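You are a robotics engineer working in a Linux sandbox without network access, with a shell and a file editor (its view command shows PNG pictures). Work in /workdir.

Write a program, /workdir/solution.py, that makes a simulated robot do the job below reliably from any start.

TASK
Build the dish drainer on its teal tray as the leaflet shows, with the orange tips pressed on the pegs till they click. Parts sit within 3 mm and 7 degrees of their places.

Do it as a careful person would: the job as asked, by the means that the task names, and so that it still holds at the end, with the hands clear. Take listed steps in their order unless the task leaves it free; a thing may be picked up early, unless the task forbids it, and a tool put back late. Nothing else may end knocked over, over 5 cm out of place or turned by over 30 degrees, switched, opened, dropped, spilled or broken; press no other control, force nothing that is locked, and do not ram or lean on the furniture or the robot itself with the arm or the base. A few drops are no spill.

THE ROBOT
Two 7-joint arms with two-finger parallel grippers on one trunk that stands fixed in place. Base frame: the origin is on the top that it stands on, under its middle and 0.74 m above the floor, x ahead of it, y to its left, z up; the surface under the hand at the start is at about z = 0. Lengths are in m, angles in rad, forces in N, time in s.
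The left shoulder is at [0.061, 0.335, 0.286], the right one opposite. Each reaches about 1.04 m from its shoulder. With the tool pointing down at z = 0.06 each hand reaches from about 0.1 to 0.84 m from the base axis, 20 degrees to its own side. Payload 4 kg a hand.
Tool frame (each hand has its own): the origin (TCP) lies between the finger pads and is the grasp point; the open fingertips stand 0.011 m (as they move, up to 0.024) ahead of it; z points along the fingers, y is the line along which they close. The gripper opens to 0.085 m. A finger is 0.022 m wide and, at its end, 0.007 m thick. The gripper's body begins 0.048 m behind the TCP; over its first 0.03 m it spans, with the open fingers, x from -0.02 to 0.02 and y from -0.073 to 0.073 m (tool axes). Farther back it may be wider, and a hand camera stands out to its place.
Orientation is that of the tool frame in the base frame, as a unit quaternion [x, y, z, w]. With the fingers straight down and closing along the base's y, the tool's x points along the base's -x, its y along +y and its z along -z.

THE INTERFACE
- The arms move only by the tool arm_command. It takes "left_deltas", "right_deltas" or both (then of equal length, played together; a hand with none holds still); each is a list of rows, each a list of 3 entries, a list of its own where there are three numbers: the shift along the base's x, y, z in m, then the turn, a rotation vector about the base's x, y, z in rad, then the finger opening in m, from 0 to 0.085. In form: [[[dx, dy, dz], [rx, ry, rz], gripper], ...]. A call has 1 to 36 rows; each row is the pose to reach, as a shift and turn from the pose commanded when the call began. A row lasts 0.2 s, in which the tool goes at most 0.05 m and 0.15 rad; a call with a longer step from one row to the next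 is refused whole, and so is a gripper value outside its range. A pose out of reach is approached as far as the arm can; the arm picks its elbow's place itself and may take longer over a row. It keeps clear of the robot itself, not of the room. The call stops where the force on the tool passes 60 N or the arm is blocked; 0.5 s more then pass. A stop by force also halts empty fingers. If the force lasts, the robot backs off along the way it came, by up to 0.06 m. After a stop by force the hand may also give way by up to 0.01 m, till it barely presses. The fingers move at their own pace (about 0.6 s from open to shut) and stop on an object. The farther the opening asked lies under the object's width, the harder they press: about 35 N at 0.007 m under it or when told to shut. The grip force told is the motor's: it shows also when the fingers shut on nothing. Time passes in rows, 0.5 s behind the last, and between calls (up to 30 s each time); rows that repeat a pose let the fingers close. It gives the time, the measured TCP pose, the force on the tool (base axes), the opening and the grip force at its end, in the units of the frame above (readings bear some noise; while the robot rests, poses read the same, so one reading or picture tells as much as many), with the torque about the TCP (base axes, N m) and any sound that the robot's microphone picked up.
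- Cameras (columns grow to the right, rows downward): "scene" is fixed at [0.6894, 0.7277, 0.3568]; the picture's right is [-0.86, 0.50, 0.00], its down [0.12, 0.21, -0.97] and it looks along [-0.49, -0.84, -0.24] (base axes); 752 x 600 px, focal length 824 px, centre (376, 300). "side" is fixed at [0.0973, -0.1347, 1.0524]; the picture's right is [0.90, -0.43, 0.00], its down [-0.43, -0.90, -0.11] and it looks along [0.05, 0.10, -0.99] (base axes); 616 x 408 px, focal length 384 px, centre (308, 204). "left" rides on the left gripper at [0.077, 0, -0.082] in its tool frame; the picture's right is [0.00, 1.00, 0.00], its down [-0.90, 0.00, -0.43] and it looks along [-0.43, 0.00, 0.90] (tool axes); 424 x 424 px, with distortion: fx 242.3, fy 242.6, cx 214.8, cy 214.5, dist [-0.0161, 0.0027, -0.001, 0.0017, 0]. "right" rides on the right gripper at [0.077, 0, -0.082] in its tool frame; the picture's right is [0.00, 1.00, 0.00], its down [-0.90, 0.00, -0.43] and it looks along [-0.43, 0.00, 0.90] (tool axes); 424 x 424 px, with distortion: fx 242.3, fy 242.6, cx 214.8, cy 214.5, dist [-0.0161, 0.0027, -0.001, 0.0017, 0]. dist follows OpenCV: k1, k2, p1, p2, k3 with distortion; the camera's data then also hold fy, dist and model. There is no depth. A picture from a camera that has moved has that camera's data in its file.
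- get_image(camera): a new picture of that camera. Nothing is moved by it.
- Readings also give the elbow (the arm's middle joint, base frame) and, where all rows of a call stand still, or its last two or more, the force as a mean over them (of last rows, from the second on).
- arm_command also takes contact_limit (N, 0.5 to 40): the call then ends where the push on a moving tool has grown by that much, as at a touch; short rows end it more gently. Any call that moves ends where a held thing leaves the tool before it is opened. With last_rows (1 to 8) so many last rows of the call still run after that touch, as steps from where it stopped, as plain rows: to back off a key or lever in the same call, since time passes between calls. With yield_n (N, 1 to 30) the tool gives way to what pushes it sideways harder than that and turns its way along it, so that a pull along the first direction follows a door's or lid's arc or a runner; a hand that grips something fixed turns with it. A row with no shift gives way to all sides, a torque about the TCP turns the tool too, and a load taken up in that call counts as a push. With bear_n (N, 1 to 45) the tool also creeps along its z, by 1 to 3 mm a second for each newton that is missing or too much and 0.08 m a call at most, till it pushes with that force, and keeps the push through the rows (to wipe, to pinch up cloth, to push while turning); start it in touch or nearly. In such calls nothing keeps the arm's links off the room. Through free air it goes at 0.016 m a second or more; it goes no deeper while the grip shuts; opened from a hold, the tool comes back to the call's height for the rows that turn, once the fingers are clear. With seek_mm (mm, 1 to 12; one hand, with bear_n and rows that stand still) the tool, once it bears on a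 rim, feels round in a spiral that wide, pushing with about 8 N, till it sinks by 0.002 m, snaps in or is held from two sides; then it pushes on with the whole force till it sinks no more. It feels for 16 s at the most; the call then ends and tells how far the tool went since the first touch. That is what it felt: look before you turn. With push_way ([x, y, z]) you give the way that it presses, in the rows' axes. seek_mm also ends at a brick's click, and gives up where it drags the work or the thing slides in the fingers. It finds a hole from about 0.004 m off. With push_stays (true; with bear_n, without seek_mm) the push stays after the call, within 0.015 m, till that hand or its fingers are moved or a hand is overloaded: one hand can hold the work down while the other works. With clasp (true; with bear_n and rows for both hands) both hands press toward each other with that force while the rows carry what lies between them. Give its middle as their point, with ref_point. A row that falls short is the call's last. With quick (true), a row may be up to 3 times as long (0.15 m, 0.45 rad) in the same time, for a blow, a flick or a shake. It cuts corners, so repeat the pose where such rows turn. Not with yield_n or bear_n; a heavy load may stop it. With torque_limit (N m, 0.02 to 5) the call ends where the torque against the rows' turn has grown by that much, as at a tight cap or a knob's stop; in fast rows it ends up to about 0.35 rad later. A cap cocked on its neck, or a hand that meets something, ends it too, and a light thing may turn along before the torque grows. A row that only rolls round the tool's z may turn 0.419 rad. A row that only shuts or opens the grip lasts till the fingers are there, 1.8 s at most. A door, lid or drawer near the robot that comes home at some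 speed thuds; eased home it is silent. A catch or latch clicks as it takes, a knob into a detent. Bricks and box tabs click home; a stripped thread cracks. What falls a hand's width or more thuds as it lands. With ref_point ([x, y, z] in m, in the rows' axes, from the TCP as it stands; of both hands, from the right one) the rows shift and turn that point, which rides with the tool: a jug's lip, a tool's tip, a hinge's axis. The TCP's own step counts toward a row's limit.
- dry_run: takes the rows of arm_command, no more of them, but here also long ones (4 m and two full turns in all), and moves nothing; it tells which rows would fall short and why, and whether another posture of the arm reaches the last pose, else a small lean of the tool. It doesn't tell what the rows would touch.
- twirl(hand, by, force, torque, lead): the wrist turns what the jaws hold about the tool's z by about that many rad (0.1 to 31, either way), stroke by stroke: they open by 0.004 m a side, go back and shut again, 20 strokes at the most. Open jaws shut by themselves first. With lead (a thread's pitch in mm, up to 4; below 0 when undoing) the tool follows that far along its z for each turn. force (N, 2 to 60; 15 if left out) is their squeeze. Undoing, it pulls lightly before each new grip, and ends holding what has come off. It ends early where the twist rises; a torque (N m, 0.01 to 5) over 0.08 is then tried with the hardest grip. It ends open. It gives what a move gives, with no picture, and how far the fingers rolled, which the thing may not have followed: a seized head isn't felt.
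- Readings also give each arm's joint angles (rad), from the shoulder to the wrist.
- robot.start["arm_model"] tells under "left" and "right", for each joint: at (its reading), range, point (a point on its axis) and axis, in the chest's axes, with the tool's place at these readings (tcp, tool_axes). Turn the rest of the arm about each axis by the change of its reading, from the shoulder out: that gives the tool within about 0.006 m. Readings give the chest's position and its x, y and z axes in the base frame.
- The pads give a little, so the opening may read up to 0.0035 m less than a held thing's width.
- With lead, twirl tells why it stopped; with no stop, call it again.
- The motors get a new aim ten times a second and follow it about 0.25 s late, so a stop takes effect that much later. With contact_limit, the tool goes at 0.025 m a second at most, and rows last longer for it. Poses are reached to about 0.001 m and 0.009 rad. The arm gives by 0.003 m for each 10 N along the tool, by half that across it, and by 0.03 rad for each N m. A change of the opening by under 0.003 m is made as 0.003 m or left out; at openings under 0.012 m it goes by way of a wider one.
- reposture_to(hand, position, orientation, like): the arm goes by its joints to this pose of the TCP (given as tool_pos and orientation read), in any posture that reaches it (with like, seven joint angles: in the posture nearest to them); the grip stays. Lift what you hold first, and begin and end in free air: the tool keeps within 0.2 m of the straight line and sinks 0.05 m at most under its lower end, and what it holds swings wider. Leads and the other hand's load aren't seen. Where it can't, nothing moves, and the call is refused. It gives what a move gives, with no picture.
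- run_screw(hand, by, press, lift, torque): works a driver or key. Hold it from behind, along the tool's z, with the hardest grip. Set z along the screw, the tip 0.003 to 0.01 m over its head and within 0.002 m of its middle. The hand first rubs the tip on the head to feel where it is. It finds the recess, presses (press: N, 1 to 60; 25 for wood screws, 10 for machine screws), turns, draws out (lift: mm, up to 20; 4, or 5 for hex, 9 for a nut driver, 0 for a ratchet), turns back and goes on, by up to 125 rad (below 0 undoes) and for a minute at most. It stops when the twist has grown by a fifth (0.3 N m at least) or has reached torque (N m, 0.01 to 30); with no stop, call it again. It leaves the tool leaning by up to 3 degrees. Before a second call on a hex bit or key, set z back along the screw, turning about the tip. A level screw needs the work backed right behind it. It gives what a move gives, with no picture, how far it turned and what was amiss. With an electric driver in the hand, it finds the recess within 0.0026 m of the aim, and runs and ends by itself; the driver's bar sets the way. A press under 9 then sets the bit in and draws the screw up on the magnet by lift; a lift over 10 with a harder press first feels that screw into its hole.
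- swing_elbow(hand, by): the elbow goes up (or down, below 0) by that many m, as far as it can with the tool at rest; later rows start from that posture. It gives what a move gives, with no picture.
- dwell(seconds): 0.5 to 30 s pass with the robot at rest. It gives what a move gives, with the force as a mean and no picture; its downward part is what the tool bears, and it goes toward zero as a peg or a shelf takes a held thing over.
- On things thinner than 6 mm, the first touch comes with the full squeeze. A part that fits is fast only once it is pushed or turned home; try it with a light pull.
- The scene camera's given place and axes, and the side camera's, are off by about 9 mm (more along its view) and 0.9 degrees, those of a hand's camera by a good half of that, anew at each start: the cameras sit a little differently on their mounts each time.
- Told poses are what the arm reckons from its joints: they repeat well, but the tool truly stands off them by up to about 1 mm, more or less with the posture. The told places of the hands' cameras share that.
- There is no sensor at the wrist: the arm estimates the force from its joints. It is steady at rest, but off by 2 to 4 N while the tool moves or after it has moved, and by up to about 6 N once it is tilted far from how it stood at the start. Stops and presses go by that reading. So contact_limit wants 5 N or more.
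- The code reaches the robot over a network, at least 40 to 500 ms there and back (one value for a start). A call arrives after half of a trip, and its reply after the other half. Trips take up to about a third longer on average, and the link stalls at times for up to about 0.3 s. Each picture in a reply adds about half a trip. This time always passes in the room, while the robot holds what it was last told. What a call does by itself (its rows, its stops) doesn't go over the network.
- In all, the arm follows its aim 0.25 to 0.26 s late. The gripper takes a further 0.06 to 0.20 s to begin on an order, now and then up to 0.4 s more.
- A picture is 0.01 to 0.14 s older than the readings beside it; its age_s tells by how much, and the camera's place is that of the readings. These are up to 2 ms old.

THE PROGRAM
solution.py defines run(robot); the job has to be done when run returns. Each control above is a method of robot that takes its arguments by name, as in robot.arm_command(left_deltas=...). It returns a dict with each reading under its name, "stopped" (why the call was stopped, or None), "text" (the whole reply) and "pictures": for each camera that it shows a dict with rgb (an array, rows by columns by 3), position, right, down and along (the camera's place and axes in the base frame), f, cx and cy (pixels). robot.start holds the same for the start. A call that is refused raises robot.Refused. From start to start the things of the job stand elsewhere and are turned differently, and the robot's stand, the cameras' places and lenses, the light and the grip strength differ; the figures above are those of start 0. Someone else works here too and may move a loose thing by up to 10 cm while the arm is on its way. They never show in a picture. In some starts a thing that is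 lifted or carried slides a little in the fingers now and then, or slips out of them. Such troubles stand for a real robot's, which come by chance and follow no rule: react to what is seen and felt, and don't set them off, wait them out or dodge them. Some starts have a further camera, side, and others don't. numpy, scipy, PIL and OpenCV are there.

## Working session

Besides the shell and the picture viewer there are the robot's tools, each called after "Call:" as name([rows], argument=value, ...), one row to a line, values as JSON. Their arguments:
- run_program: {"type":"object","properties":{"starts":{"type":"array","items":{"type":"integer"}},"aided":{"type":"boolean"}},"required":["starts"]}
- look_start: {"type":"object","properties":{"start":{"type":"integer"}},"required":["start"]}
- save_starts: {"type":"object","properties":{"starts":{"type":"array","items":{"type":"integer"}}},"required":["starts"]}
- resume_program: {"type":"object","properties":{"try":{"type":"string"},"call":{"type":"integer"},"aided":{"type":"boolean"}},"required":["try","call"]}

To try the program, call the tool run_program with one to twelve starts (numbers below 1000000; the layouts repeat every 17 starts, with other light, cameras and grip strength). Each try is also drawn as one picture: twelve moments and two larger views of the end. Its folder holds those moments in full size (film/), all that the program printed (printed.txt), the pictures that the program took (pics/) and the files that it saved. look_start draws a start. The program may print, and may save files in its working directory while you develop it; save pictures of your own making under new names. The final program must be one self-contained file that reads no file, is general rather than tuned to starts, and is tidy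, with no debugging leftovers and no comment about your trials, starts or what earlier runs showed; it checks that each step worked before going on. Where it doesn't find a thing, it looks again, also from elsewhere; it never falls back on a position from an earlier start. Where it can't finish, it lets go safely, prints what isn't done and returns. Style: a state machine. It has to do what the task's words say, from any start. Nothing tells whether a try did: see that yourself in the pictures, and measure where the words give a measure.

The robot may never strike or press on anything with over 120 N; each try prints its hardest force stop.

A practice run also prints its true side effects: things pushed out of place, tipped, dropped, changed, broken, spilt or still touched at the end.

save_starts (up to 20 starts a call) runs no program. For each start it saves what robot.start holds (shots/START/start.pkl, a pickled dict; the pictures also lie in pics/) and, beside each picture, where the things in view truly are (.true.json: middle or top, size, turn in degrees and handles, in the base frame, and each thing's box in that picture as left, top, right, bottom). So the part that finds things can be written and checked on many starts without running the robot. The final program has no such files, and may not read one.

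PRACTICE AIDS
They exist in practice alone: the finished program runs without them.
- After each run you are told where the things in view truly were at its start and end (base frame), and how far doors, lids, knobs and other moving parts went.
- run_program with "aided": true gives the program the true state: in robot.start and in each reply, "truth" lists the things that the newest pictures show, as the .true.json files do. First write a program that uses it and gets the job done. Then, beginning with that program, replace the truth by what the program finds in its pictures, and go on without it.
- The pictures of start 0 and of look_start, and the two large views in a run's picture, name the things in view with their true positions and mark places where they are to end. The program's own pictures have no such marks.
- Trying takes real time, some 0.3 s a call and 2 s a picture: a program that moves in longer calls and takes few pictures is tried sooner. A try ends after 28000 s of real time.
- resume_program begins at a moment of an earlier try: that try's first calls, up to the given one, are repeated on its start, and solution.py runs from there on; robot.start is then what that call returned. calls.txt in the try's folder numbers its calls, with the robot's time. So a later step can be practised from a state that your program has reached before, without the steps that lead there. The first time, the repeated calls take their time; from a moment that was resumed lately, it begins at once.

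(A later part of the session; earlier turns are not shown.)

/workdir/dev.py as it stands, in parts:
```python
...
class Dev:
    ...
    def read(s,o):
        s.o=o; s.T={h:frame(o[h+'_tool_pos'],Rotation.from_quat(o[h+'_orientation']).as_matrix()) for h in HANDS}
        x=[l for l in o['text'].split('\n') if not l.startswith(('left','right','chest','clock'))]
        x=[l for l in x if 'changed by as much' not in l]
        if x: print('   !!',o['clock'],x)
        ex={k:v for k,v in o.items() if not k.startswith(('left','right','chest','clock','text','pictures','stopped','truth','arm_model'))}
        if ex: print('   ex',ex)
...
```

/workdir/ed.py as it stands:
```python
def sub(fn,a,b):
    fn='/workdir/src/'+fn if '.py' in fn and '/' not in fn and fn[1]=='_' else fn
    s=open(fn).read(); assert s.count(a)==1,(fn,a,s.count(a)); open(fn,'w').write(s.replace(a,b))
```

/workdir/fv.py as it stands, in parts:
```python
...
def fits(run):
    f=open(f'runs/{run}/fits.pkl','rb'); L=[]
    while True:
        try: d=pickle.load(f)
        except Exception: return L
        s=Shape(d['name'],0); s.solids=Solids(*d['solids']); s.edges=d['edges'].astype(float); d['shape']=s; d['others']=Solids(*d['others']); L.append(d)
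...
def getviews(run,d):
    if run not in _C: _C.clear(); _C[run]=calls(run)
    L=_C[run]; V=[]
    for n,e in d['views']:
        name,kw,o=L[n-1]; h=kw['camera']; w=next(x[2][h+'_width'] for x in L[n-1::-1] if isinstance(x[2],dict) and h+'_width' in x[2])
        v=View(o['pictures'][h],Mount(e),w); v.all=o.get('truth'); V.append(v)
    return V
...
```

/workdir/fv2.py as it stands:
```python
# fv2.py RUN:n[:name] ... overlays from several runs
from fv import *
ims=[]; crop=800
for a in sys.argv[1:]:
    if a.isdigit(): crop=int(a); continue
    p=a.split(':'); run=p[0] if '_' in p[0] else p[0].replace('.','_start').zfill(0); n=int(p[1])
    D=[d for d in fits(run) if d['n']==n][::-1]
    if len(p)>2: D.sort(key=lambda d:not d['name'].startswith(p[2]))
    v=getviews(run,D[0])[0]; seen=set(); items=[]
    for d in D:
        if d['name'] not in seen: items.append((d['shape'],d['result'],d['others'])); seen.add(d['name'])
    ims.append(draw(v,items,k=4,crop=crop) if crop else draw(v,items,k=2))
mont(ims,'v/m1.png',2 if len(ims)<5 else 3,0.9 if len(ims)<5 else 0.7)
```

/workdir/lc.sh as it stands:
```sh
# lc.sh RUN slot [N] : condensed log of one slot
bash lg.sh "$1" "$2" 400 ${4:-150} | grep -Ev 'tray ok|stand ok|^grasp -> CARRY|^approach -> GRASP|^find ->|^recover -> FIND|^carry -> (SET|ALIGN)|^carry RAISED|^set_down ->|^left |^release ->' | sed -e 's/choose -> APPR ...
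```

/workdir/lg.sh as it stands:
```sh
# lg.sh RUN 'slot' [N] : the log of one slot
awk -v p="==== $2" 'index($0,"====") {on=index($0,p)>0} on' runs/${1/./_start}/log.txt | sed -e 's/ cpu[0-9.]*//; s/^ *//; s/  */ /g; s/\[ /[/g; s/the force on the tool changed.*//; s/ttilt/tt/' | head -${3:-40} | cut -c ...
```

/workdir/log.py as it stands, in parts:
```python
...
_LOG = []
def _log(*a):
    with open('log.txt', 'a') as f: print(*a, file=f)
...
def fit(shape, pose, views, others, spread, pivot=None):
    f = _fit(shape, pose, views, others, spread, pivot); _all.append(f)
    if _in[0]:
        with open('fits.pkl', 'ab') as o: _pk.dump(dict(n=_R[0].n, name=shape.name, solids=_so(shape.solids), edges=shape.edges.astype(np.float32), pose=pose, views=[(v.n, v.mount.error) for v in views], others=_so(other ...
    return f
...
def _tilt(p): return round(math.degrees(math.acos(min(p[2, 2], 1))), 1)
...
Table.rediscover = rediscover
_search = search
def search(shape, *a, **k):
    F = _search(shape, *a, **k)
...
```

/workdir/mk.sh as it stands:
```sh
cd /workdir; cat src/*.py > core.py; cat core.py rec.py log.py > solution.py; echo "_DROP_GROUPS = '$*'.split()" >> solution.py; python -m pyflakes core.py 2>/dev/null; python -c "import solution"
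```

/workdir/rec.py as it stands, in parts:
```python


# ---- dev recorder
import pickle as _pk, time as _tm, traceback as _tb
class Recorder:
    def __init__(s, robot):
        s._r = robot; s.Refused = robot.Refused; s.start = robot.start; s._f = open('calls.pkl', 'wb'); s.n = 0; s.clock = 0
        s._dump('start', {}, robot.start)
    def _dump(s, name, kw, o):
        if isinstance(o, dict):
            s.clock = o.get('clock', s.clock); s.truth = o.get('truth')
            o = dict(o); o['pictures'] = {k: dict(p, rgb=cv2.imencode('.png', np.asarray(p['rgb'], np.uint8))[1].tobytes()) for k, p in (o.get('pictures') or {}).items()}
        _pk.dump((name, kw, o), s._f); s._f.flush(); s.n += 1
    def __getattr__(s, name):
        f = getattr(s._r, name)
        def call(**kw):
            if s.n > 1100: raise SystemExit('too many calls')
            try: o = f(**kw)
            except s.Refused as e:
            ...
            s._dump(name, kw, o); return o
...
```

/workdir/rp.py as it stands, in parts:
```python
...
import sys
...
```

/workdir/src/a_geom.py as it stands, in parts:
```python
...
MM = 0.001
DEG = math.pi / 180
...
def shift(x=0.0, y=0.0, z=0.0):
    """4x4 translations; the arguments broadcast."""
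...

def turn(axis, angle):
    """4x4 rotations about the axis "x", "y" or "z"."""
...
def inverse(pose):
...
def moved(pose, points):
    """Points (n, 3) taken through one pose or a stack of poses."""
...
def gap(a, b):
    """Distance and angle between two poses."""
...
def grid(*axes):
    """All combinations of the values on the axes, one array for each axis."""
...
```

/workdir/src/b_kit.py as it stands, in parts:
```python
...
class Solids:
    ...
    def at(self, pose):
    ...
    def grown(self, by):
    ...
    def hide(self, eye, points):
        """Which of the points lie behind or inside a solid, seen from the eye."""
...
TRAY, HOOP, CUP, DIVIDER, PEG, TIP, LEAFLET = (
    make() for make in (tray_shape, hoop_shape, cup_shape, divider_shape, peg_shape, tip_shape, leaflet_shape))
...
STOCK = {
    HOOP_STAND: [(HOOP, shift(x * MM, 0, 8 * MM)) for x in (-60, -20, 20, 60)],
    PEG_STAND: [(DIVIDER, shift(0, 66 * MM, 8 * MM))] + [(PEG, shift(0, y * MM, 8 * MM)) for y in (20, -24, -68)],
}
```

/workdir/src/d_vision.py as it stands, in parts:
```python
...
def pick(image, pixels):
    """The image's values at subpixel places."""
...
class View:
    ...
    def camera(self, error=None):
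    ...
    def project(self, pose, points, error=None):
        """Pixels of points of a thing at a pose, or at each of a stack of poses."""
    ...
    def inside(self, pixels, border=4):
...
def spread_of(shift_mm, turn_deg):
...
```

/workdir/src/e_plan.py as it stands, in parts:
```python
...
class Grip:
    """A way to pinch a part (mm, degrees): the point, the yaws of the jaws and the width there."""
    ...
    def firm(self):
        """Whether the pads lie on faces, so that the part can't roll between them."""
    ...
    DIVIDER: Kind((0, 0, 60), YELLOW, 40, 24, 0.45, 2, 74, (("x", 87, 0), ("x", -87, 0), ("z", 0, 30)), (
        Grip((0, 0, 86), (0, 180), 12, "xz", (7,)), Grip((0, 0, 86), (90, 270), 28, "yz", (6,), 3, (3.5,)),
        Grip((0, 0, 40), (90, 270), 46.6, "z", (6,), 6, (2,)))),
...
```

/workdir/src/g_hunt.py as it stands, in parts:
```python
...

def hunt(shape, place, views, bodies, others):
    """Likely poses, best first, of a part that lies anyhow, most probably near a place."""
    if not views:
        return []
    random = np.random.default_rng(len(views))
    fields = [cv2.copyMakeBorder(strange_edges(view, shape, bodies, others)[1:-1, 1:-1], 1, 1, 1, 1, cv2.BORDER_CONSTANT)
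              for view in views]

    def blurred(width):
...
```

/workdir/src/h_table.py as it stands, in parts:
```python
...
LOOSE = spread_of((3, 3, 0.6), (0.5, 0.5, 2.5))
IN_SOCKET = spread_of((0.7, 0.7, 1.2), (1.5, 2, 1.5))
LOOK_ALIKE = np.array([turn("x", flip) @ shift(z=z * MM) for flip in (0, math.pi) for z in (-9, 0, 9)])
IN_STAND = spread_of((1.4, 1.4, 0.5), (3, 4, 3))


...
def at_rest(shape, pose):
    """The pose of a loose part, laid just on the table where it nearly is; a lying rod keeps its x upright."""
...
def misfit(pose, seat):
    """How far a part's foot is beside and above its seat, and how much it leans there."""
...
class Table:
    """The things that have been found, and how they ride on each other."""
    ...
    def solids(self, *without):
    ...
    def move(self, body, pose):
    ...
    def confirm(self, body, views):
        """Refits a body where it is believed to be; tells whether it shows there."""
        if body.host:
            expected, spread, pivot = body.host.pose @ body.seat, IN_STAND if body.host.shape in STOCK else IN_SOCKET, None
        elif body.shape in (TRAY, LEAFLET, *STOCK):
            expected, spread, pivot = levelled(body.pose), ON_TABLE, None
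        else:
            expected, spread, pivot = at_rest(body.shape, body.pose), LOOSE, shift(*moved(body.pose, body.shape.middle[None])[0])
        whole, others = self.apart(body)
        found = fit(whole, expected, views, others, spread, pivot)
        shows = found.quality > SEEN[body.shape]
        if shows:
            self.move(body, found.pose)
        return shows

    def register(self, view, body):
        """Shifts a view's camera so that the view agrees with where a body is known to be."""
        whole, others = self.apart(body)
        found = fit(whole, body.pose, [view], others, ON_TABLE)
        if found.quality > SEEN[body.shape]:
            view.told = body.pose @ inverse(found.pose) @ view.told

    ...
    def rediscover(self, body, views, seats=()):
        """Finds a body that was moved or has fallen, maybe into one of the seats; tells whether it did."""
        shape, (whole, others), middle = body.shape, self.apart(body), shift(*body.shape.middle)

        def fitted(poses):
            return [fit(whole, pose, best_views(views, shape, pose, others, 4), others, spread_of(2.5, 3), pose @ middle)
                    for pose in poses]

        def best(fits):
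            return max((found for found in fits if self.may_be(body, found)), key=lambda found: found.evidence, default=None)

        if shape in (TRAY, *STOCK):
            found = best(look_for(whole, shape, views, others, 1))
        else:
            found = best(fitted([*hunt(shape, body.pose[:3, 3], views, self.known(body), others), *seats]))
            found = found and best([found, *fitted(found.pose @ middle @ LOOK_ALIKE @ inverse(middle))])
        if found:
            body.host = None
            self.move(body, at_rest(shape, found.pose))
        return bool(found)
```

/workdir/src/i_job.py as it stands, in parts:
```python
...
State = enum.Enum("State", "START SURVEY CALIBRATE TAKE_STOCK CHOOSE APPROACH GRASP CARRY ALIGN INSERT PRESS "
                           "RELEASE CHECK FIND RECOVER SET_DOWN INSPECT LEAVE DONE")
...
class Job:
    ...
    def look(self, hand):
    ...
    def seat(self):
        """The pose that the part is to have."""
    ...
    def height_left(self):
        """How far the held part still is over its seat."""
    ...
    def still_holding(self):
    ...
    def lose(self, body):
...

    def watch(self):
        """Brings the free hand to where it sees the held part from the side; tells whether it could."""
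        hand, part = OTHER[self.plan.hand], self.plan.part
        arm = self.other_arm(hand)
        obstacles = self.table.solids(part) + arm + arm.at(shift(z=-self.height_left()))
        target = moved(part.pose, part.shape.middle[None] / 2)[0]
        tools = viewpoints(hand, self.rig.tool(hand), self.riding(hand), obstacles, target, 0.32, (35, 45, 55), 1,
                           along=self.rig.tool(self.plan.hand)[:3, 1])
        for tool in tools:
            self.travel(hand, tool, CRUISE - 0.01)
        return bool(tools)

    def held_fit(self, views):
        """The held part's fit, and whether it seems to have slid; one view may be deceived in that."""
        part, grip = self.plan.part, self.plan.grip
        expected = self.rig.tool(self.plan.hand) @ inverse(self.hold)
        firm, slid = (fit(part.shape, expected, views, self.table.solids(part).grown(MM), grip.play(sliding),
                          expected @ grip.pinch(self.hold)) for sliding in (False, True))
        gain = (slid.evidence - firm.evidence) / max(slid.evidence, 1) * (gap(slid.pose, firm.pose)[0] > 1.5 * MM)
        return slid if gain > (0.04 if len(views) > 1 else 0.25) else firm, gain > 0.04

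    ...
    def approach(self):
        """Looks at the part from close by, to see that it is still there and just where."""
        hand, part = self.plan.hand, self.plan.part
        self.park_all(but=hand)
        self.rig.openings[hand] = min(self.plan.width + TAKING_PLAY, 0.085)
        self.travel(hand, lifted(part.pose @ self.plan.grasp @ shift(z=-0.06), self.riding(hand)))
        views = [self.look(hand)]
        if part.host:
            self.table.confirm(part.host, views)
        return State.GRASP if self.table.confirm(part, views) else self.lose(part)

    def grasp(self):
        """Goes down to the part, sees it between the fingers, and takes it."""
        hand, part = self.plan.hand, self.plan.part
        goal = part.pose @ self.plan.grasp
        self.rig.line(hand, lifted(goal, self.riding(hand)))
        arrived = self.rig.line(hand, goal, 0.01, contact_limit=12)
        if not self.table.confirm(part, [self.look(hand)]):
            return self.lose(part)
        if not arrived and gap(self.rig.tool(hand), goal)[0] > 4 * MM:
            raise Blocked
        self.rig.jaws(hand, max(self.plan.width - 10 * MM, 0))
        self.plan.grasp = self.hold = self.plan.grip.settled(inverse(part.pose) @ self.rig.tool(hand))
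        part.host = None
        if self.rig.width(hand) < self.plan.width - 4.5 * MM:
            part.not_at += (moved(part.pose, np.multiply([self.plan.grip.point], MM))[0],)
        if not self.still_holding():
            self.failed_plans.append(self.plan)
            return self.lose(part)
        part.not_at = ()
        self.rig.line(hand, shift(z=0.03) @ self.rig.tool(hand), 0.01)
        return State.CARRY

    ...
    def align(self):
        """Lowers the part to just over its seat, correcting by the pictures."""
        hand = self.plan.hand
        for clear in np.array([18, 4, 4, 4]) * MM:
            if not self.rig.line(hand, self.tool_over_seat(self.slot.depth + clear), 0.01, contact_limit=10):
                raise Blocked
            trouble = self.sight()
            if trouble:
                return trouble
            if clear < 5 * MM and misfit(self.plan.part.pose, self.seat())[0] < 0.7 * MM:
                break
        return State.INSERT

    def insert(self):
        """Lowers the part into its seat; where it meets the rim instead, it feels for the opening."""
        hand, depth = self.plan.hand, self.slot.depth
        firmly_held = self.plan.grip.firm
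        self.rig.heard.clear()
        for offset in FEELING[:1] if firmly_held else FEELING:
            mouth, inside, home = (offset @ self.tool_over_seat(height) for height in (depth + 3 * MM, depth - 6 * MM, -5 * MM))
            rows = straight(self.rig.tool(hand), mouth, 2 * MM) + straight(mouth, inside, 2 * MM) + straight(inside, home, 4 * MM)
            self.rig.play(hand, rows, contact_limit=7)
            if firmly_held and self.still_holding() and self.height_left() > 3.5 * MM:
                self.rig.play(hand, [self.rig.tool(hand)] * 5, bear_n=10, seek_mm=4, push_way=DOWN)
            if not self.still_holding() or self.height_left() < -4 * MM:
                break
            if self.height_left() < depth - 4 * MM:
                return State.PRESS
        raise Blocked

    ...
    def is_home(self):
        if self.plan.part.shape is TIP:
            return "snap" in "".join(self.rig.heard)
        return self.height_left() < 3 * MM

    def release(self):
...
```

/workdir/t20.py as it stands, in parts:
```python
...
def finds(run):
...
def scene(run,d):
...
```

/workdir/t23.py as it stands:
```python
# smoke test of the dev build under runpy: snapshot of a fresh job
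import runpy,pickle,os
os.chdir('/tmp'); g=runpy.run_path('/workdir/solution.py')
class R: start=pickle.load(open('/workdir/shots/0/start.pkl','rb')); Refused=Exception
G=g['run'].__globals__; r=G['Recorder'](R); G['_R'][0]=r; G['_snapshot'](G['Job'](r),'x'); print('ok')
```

View /workdir/v/m1.png

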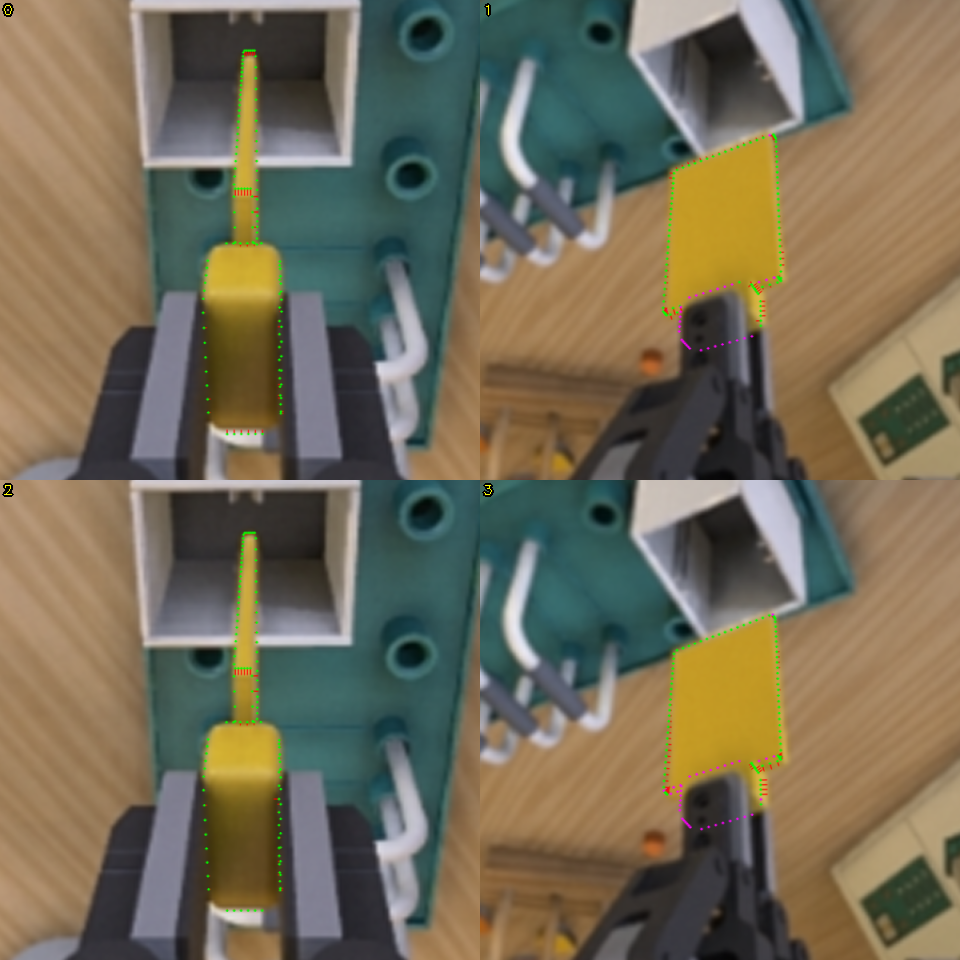

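```bash
cd /workdir; bash lc.sh 023.34 "tip 3" 22 150 | grep -v "peg ok"; echo; bash lc.sh 023.36 "tip 1" 50 150; grep -E "hoop (ok|NO)" runs/023_start35/log.txt | tail -4 | sed 's/  */ /g'; python tr.py 023.35 100 344 hoop | grep -v " get " | awk '{n=index($0,"[(["); if(n) print $1, substr($0,n)}' | tail -4 | cut -c1-200
```

```text
 #299 t588 tip 3 right lean 23 w19 cost 1.5 at [264. -171. 0.] tilt 0.1
#301 tip ok v1 q0.70 s50 d[0. 0.8 -0.3] r0.1 tilt 0.0 err [0.4 -1.3 -0.6] tt 0
#304 tip ok v1 q0.71 s52 d[-1.3 0.7 0. ] r0.0 tilt 0.0 err [-0.9 -0.6 -0.5] tt 0
#306 play [] off [0.5 0.4 -0.3] F[-2.9, 1.4, -0.8] w8.0 the held thing left the tool; the commanded 
carry -> FIND #307 t606 
#316 rediscover tip True v4 q0.72 e76 [260. -173. 8.] t1 err [0.3 -1.1 -0.5] tt 0
 #316 t625 tip 3 right lean 16 w19 cost 1.4 at [260. -173. 0.] tilt 0.0
#319 tip ok v1 q0.68 s50 d[-0. 0.1 -0. ] r0.0 tilt 0.0 err [0.2 -1. -0.5] tt 0
#322 tip ok v1 q0.74 s54 d[-1.1 0.3 -0. ] r0.0 tilt 0.1 err [-0.9 -0.7 -0.6] tt 0
#326 held tip v1 q0.71 ev 44/44 d[-0.8 -0.3 -0.3] r0.4 tilt 0.3 err [-1.1 -0.8 -0.2] tt 1
#328 held tip v1 q0.71 ev 44/44 d[-0.1 -0.1 0.1] r0.0 tilt 0.2 err [-1.5 -0.8 -0.5] tt 0
#330 held tip v1 q0.72 ev 45/45 d[0.1 0.1 -0. ] r0.1 tilt 0.4 err [-1.5 -0.7 -0.5] tt 1
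align -> INSERT #330 t666 misfit [0.4 0.3 14.5] lean 0.2 w18.4
#331 play [7] off [0.4 0.2 9.1] F[-2.0, -0.3, 1.7] w18.4 
insert -> PRESS #331 t669 left 4.1
#332 play [25, [0, 0, -1]] off [1.8 1.9 -9.8] F[-1.3, -0.9, 17.4] w18.9 SHORT [0.386, 0.583, -0.501, 1.817, 0.045, 0 snap
press -> RELEASE #333 t672 left -5.5
#337 tip ok v1 q0.68 s58 d[-0.1 -0.1 -14.9] r0.7 tilt 0.2 err [0.6 -0.9 0.5] tt 0
check -> CHOOSE #337 t676 misfit [0.3 0.3 -0.4] lean 0.4 w27.5

 #246 t489 tip 1 right lean 8 w19 cost 0.8 at [376. -163. -2.] tilt 0.1
#250 tip ok v1 q0.50 s48 d[-0.2 1.8 2. ] r0.1 tilt 0.0 err [0. -0.4 -0.6] tt 0
#253 tip ok v1 q0.46 s58 d[0.1 -0.9 -0.1] r0.1 tilt 0.1 err [0.1 -1.3 -0.7] tt 0
#257 peg ok v1 q0.66 s64 d[-0.2 0.3 -0.5] r2.8 tilt 2.3 err [-1.7 2.4 -1.7] tt 0
#257 held tip v1 q0.58 ev 36/36 d[-0. 0.3 -0.2] r0.2 tilt 0.6 err [-0.1 -1.3 -0.1] tt 1
#259 peg ok v1 q0.58 s65 d[-0. 0. 0.2] r0.6 tilt 2.8 err [-2.2 2.6 -1.4] tt 0
#259 held tip v1 q0.56 ev 35/34 d[0. -0.4 -0.1] r0.1 tilt 0.1 err [0.3 -1.1 -0.4] tt 0
#261 peg ok v1 q0.73 s37 d[-0. -0.3 0.8] r3.0 tilt 0.2 err [-0.8 0.1 -0.5] tt 0
#261 held tip v1 q0.58 ev 36/37 d[0.1 0.1 0.2] r0.1 tilt 0.2 err [0.7 -1.1 -0.7] tt 0
#263 peg ok v1 q0.73 s45 d[0.4 0.2 -0.2] r0.3 tilt 0.4 err [-0.8 -0.3 -1. ] tt 0
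#263 held tip v1 q0.56 ev 35/35 d[-0.2 0.2 0.1] r0.2 tilt 0.3 err [-0.2 -0.7 -0.6] tt 1
#265 peg ok v1 q0.59 s64 d[-0.1 0.3 -1.3] r4.3 tilt 3.9 err [-2.4 3.4 -2.4] tt 0
#265 held tip v1 q0.55 ev 34/35 d[0.1 -0.1 -0.2] r0.1 tilt 0.4 err [0.3 -1.3 -0.8] tt 0
align -> INSERT #265 t525 misfit [1.1 -8.5 16.1] lean 3.7 w18.8
#266 play [7] off [-0.7 1.3 16.2] F[1.7, 0.3, 2.1] w18.8 
#267 play [7] off [0. 1.5 16.2] F[1.6, 0.3, 2.1] w18.8 
#268 play [7] off [-0.7 0.6 15.3] F[1.2, 0.4, 0.2] w18.8 
#269 play [7] off [-0.9 0.7 15.3] F[1.6, -0.3, 2.6] w18.8 
#270 play [7] off [-0.6 0.7 15. ] F[1.4, -0.7, 0.4] w18.8 
#271 play [7] off [-0.4 1.2 14.4] F[2.0, -0.5, 0.3] w18.8 
#272 play [7] off [-0. 0.4 14.2] F[1.4, -0.7, -0.5] w18.8 
insert RAISED Blocked() line insert 1839
recover -> CARRY #273 t543 
#275 peg ok v1 q0.62 s66 d[-0.4 -0.3 0.6] r1.5 tilt 2.4 err [-1.9 3.4 -1.5] tt 0
#275 held tip v1 q0.46 ev 24/28 d[0.5 -0.8 0.5] r0.5 tilt 0.5 err [0.4 -1.4 -1. ] tt 14
watch True
#278 peg ok v2 q0.69 s109 d[0.2 -0.6 -0.6] r3.3 tilt 0.9 err [-0.3 0.1 -2. ] tt 0
#278 held tip v2 q0.43 ev 24/25 d[0.6 -1.3 0.2] r0.6 tilt 0.6 err [0.5 -1.8 -1.2] tt 14
#281 peg ok v2 q0.70 s120 d[0.2 0.1 -0.1] r0.1 tilt 0.8 err [-0.3 0.2 -2.2] tt 0
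#281 held tip v2 q0.46 ev 26/30 d[-0.4 0.6 -0.1] r0.1 tilt 0.5 err [0.5 -1.8 -0.8] tt 14
#284 peg ok v2 q0.77 s78 d[0.2 0.1 0.5] r0.2 tilt 0.7 err [-0.2 -0.4 -1.9] tt 0
#284 held tip v2 q0.44 ev 24/29 d[0.2 -0.3 0.4] r0.1 tilt 0.2 err [0.8 -1.9 -0.9] tt 14
align -> INSERT #284 t554 misfit [-0.4 0.2 14. ] lean 0.8 w18.8
#285 play [7] off [0.8 0.4 11.7] F[1.6, 0.4, 2.1] w18.8 
#286 play [7] off [-0.7 0.5 11.7] F[1.7, -2.3, 2.4] w18.8 
#287 play [7] off [0. -0.5 11.7] F[0.4, -0.5, 1.7] w18.8 
#288 play [7] off [-0. 0.1 11.7] F[0.1, -0.8, 1.7] w18.8 
#289 play [7] off [0.9 -0.4 16.9] F[1.3, -0.2, 1.8] w18.8 
#290 play [7] off [-0.2 -0.1 12.4] F[1.2, -1.6, 2.1] w18.8 
#291 play [7] off [-0.1 -0.1 17.1] F[1.0, -0.7, 1.7] w18.8 
insert RAISED Blocked() line insert 1839
recover -> CARRY #293 t575 
#297 peg ok v1 q0.65 s64 d[-0.6 0.4 0.2] r2.8 tilt 2.2 err [-1.9 3.2 -1.5] tt 0
#297 held tip v1 q0.45 ev 24/25 d[0. 0.1 -0.1] r0.3 tilt 0.0 err [0.8 -1.6 -1.2] tt 14
watch True
#300 peg ok v2 q0.67 s116 d[0.3 -0.4 -0.1] r3.1 tilt 0.9 err [-0.5 0.2 -1.6] tt 0
#300 held tip v2 q0.44 ev 25/27 d[-0.1 -0. -0.3] r0.0 tilt 0.0 err [0.8 -1.9 -1.3] tt 14
#303 peg ok v2 q0.69 s120 d[-0. -0. -0.3] r0.2 tilt 0.8 err [-0.6 0. -1.7] tt 0
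#303 held tip v2 q0.47 ev 26/32 d[-0.2 -0.1 0.4] r0.1 tilt 0.0 err [-0.1 -2. -0.5] tt 14
#306 peg ok v2 q0.79 s76 d[0.3 0. 0.5] r0.3 tilt 0.7 err [-0.5 -0.2 -1.7] tt 0
 #342 hoop ok v2 q0.71 s132 d[-0.1 0.2 -1.1] r0.8 tilt 0.3 err [-0.2 0. -0.6] tt 0
 #342 hoop ok v2 q0.77 s161 d[-0.1 0.2 -1. ] r0.7 tilt 0.3 err [ 0.1 0.2 -0.7] tt 0
 #342 hoop ok v2 q0.79 s176 d[-0.2 0.1 -0.3] r6.0 tilt 3.2 err [ 0.1 0.5 -0.3] tt 4
 #342 hoop ok v2 q0.82 s158 d[-0.3 -0.1 -0.2] r0.5 tilt 2.6 err [-0.4 -0.3 -0.4] tt 3
299 [([285, 17, 59], -88.0, 3), ([283, 53, 59], -88.0, 4), ([282, 83, 59], -88.0, 0), ([281, 115, 59], -88.0, 0), ([245, 293, 13], -75.0, 0)]
306 [([285, 17, 59], -88.0, 3), ([283, 53, 59], -88.0, 4), ([282, 83, 59], -88.0, 0), ([281, 115, 59], -88.0, 0)]
319 [([285, 17, 59], -88.0, 3), ([283, 53, 59], -88.0, 4), ([282, 83, 59], -88.0, 0), ([281, 115, 59], -88.0, 0), ([245, 293, 13], -75.0, 0)]
326 [([285, 17, 59], -88.0, 3), ([283, 53, 59], -88.0, 4), ([282, 83, 59], -88.0, 0), ([281, 115, 59], -88.0, 0)]
```

```bash
cd /workdir; python fv2.py 600 023.36:257:peg 023.36:263:peg 023.36:265:peg 023.36:281:tip
```

```text
(no output)
```

View /workdir/v/m1.png

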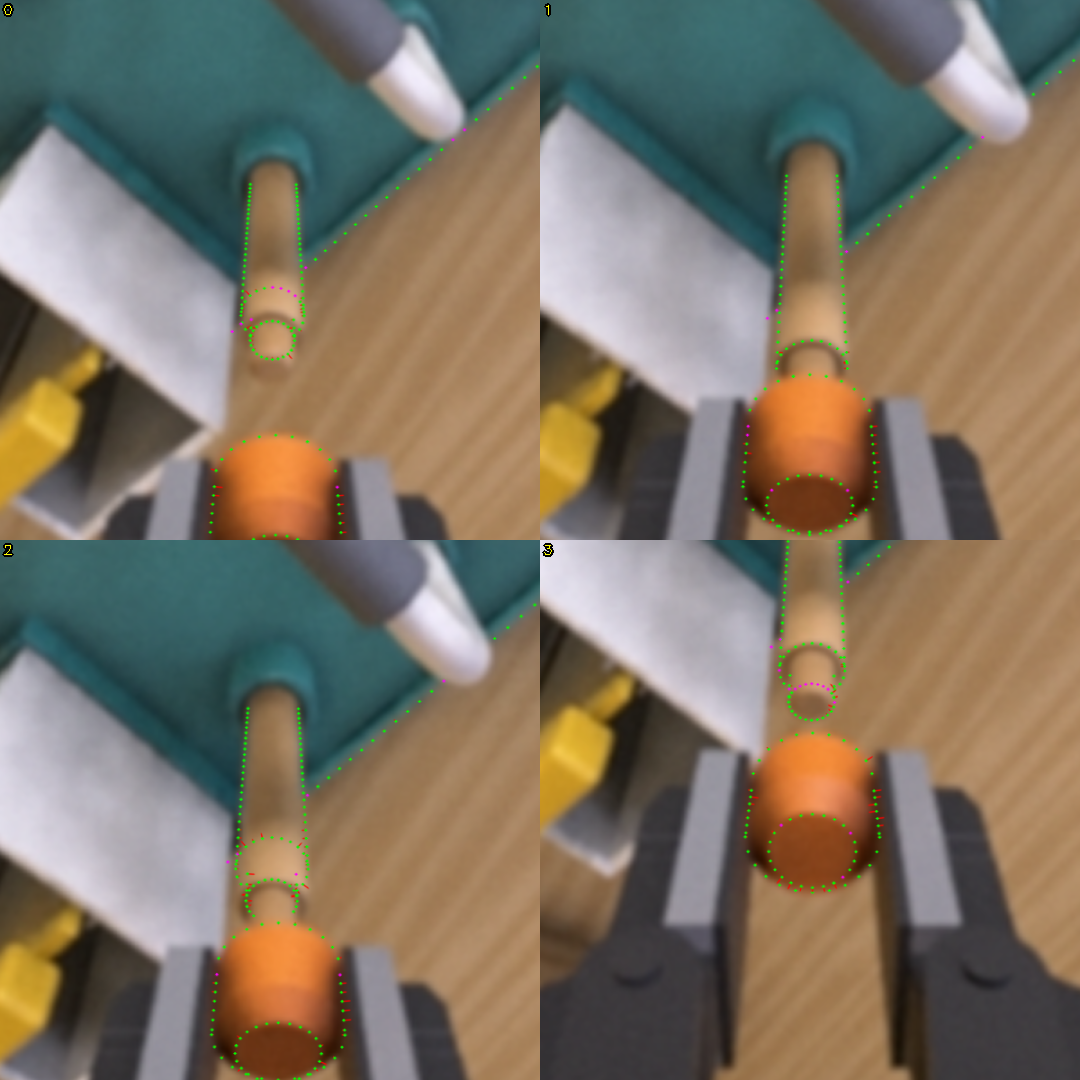

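```bash
cd /workdir; python - <<'E'
from ed import sub
sub('g_hunt.py', """def hunt(shape, place""", '''def mouth_evidence(pose, views, others):
    """Above 0 where a cup's mouth shows as a hollow or its bottom as a plain face, below 0 for the reverse."""
    x, y = grid(np.linspace(-1, 1, 22), np.linspace(-1, 1, 29))
    shading, total = np.c_[x ** 0, x, y, x * x, y * y, x * y], 0.0
    for view, end in itertools.product(views, (1, -1)):
        points = moved(pose, CUP.middle + np.c_[21 * x, 28 * y, 39.5 * end * x ** 0] * MM)
        pixels = view.project(np.eye(4), points)
        shows = view.inside(pixels) & ~(CUP.solids.at(pose) + view.hand + others).hide(view.camera()[:3, 3], points)
        if shows.mean() > 0.4 and np.linalg.eigvalsh(np.cov(pixels[shows].T))[0] > 3 ** 2:
            light = np.log(pick(view.sharp, pixels)[shows].mean(-1) + 0.05)
            rough = light - shading[shows] @ np.linalg.lstsq(shading[shows], light, rcond=None)[0]
            total += end * math.log(rough.std() / 0.04)
    return total


def hunt(shape, place''')
sub('h_table.py', """LOOK_ALIKE = np.array([turn("x", flip) @ shift(z=z * MM) for flip in (0, math.pi) for z in (-9, 0, 9)])
IN_STAND = spread_of((1.4, 1.4, 0.5), (3, 4, 3))
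""", """IN_BORE = spread_of((0.5, 0.5, 0.8), (0.7, 0.7, 1.5))
IN_STAND = spread_of((1.4, 1.4, 0.5), (3, 4, 3))
LOOK_ALIKE = np.array([turn("x", flip) @ shift(z=z * MM) for flip in (0, math.pi) for z in (-9, 0, 9)])
""")
sub('h_table.py', """            expected, spread, pivot = body.host.pose @ body.seat, IN_STAND if body.host.shape in STOCK else IN_SOCKET, None
""", """            spread = IN_STAND if body.host.shape in STOCK else IN_BORE if body.shape is PEG else IN_SOCKET
            expected, pivot = body.host.pose @ body.seat, None
""")
sub('h_table.py', """    def register(self, view, body):""", '''    def reverse(self, body, views):
        """Turns a loose cup or peg end for end if the views show it that way round; tells whether they do."""
        middle, others = shift(*body.shape.middle), self.solids(body).grown(MM)
        turned = body.pose @ middle @ turn("x", math.pi) @ inverse(middle)
        if body.shape is PEG:
            as_it_is, other_way = (fit(PEG, pose, views, others, LOOSE, shift(*(pose @ middle)[:3, 3])) for pose in (body.pose, turned))
            wrong = other_way.evidence > 1.2 * as_it_is.evidence + 4
        else:
            wrong = body.shape is CUP and mouth_evidence(body.pose, views, others) < 0
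        if wrong:
            self.move(body, turned)
        return wrong

    def register(self, view, body):''')
sub('h_table.py', """            self.move(body, at_rest(shape, found.pose))
""", """            self.move(body, at_rest(shape, found.pose))
            self.reverse(body, views)
""")
sub('i_job.py', """        views = [self.look(hand)]
        if part.host:
            self.table.confirm(part.host, views)
        return State.GRASP if self.table.confirm(part, views) else self.lose(part)
""", """        views = [self.look(hand)]
        if part.host:
            self.table.confirm(part.host, views)
        return self.spot(views) or State.GRASP
""")
sub('i_job.py', """        if not self.table.confirm(part, [self.look(hand)]):
            return self.lose(part)
        if not arrived""", """        trouble = self.spot([self.look(hand)])
        if trouble:
            return trouble
        if not arrived""")
sub('i_job.py', """    def watch(self):""", '''    def spot(self, views):
        """Measures the part that is to be taken; gives the state to go to where it isn't as planned."""
        part = self.plan.part
        if not self.table.confirm(part, views):
            return self.lose(part)
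        if not part.host and self.table.reverse(part, views):
            self.slot.setbacks += 1
            return State.CHOOSE
        return None

    def watch(self):''')
sub('i_job.py', """        gain = (slid.evidence - firm.evidence) / max(slid.evidence, 1) * (gap(slid.pose, firm.pose)[0] > 1.5 * MM)
""", """        distance, angle = gap(slid.pose, firm.pose)
        gain = (slid.evidence - firm.evidence) / max(slid.evidence, 1) * (distance > 1.5 * MM or angle > 6 * DEG)
""")
sub('i_job.py', """            if clear < 5 * MM and misfit(self.plan.part.pose, self.seat())[0] < 0.7 * MM:
                break
        return State.INSERT
""", """            beside = misfit(self.plan.part.pose, self.seat())[0]
            if clear < 5 * MM and beside < 0.7 * MM:
                break
        if beside > 2 * MM:
            raise Blocked
        return State.INSERT
""")
sub('i_job.py', "if firmly_held and self.still_holding() and self.height_left() > 3.5 * MM:", "if firmly_held and self.still_holding() and not self.is_home():")
sub('i_job.py', "        return self.height_left() < 3 * MM\n", "        return self.height_left() < self.slot.depth / 3\n")
sub('e_plan.py', 'Grip((0, 0, 86), (0, 180), 12, "xz", (7,))', 'Grip((0, 0, 86), (0, 180), 12, "xz", (11, 7))')
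E
sh mk.sh; cat > t27.py <<'E'
# peg-in-socket refits with the tight prior; flip tests on loose cups and pegs
from t20 import *
import os
A=[];B=[];M=[]
for run in sorted(os.listdir('runs')):
    if run[:3] not in ('017','023'): continue
    for d in fits(run):
        if d['name']=='peg' and d['pivot'] is None and np.allclose(d['spread'],IN_SOCKET):
            V=getviews(run,d); c=[t for v in V for t in v.all or [] if t['name']=='cup peg']
            if not c: continue
            f=fit(d['shape'],d['pose'],V,d['others'],IN_BORE)
            def err(p):
                m=moved(p,PEG.middle[None])[0]; t=min(c,key=lambda t:np.linalg.norm(m-t['centre'])); return np.linalg.norm((m-t['centre'])[:2])*1000, math.degrees(math.acos(min(1,p[2,2])))
            A.append((*err(d['result']),d['q'])); B.append((*err(f.pose),f.quality))
        if d['name']=='cup' and d['pivot'] is not None and np.allclose(d['spread'],LOOSE) and d['q']>0.4:
            V=getviews(run,d); c=[t['tilt'] for v in V for t in v.all or [] if t['name']=='cutlery cup']; M.append(f"{run[9:]}#{d['n']}:{c[0] if c else '?'}:{mouth_evidence(d['result'],V,d['others']):.1f}")
for X in (A,B): print(len(X),np.percentile(X,[2,50,90,98,100],axis=0).T.round(2).tolist())
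print(*M)
for run,n in (('016_start8',197),('016_start8',245),('016_start8',270),('016_start8',305),('016_start9',143),('023_start35',147),('023_start31',161),('023_start32',145)):
    d=[d for d in finds(run) if d['n']==n][0]; T,b,V=scene(run,d); p=[f for f in fits(run) if f['n']>n and f['name']=='cup'][0]['pose']; print(run,n,round(mouth_evidence(p,V,T.solids(b).grown(MM)),2),end='; ')
E
timeout 570 python t27.py
```

```text
146 [[0.2, 1.07, 1.89, 3.74, 4.1], [0.07, 0.38, 0.97, 3.65, 4.26], [0.47, 0.69, 0.77, 0.81, 0.82]]
146 [[0.26, 1.12, 1.7, 2.43, 3.69], [0.05, 0.28, 0.48, 0.72, 1.94], [0.46, 0.68, 0.77, 0.81, 0.82]]
27#129:0:1.6 27#132:0:1.6 28#150:0:1.4 28#153:0:1.1 29#123:0:1.8 29#138:0:1.8 29#141:0:1.8 30#120:0:1.6 30#123:0:1.8 31#128:0:1.6 31#142:0:1.8 31#145:0:2.0 31#163:90:0.0 31#166:90:0.0 31#176:?:-1.5 31#179:?:-0.5 32#127:0:1.6 32#130:0:1.7 32#148:90:0.0 32#151:90:0.0 32#162:?:-2.4 32#165:?:-0.4 33#128:0:1.7 33#131:0:1.8 33#149:0:1.8 33#152:0:1.8 33#171:10:1.6 33#174:10:1.7 34#128:0:1.9 34#131:0:2.0 34#149:0:1.9 34#152:0:2.0 35#129:0:1.7 35#132:0:1.6 35#152:90:1.5 35#155:90:1.9 35#165:90:0.0 35#168:90:0.0 35#179:0:1.7 35#182:0:1.9 36#120:0:1.7 36#123:0:1.8 36#141:0:1.7 36#144:0:1.8
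016_start8 197 -1.06; 016_start8 245 1.98; 016_start8 270 -2.23; 016_start8 305 2.3; 016_start9 143 1.46; 023_start35 147 0.49; 023_start31 161 -1.57; 023_start32 145 -2.44; 
```

```bash
cd /workdir; cat t16.py; timeout 500 python t16.py "divider" 2>&1 | cut -c1-250 | tail -20; python t20.py 023.33:258 | head -4
```

```text
# plans for fallen parts
from tv import *
import sys,json,core
from t3 import layout
from multiprocessing import Pool
def world(s,name):
    B=layout(s); tray=[b for b in B if b.shape is TRAY][0]; S=leaflet_slots(); S[0].part=tray; T=Table(); T.bodies=[b for b in B]
    for sl in S[1:]:
        free=[b for b in T.having(sl.shape) if b not in [x.part for x in S]]
        if sl.name==name: return T,sl,free[0]
        sl.part=free[0]; sl.part.pose=sl.base.part.pose@sl.seat
def one(a):
    s,name=a; T,sl,p=world(s,name); rng=np.random.default_rng(s); O=T.solids(p); seat=sl.base.part.pose@sl.seat; skin=p.shape.solids.skin(0.01)
    R=[r for r,c in rests(p.shape) if r[2,2]<0.5]; home=p.pose[:3,3]
    for k in range(500):
        xy=(home+(seat[:3,3]-home)*rng.uniform())[:2]+rng.normal(size=2)*0.06
        p.pose=shift(*xy)@turn('z',rng.uniform(0,7))@R[rng.integers(len(R))]
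        if clearance(skin,[p.pose],O)>0.004: break
    H={h:0 for h in HANDS}; t=time.process_time(); d=next(plans_for(p,seat,O,H),None); t1=time.process_time()-t
    if d: return f"D{math.degrees(math.atan2(-d.grasp[2,0],-d.grasp[2,2])):.0f}/{d.cost:.0f}",t1
    a=next(plans_for(p,None,O,H),None)
    if not a: return 'none',t1
    p.pose=a.ending; d=next(plans_for(p,seat,O,H),None)
    return f"A{a.ending[2,2]:.0f}{'D' if d else 'x'}",t1
if __name__=='__main__':
    for name in sys.argv[1:]:
        with Pool(2) as P: R=P.map(one,[(s,name) for s in range(17)],1)
        print(name,' '.join(r[0] for r in R),'t',np.percentile([r[1] for r in R],[50,100]))
divider A0x A0x A0x A0x A0x A0x A0D A0x A0x A0x A0x A0x A0x A0x A0x A0x A0x t [0.09 0.59]
023_start33 258 divider False 36s truth {((363, 254, 4), 87)}
   q0.37 e48 [361. 254.   4.] 86
   q0.28 e15 [373. 267.   3.] 94
   q0.25 e2 [351. 242.   6.] 86
```

View /workdir/v/m1.png

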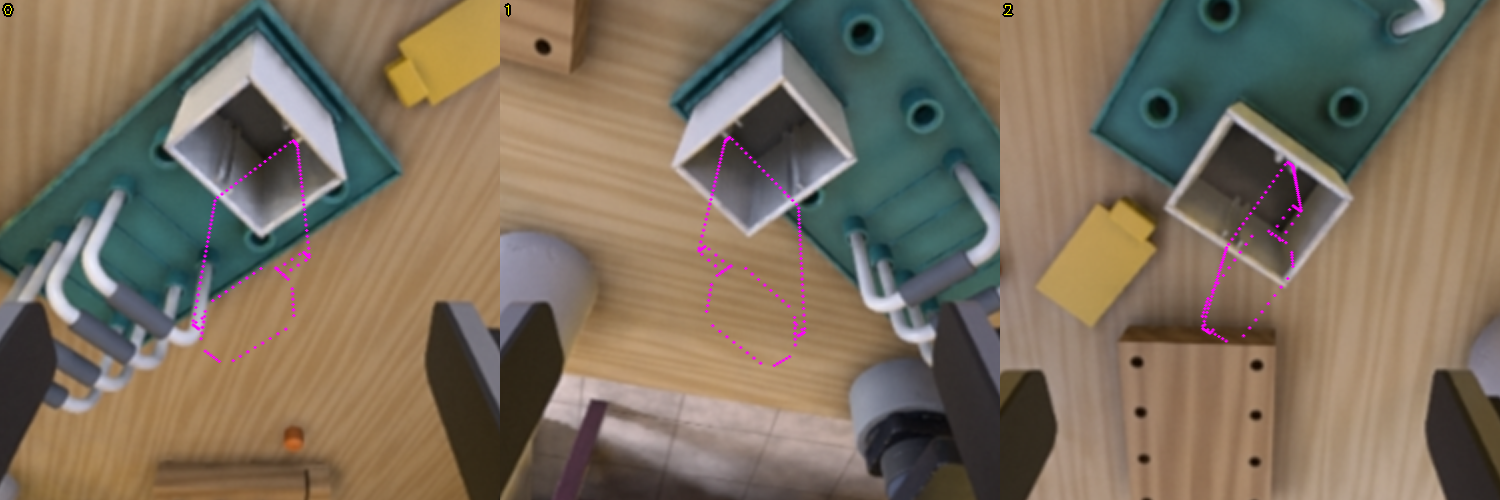

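```bash
cd /workdir; python - <<'E'
s=open('log.py').read()
s=s.replace("_search = search\n","""_rev = Table.reverse
def reverse(self, body, views):
    r = _rev(self, body, views); _all.clear()
    if r: _log('     REVERSED', body.shape.name, _tilt(body.pose)); _LOG.append(f'{_J[0].slot.name}:reversed')
    return r
Table.reverse = reverse
_search = search
""")
open('log.py','w').write(s)
E
sh mk.sh cup; python t23.py; rm -rf runs/022_* runs/011_* runs/012_*; df -h . | tail -1
```

```text
ok
/dev/vda        252G  4.8G   77G   6% /
```

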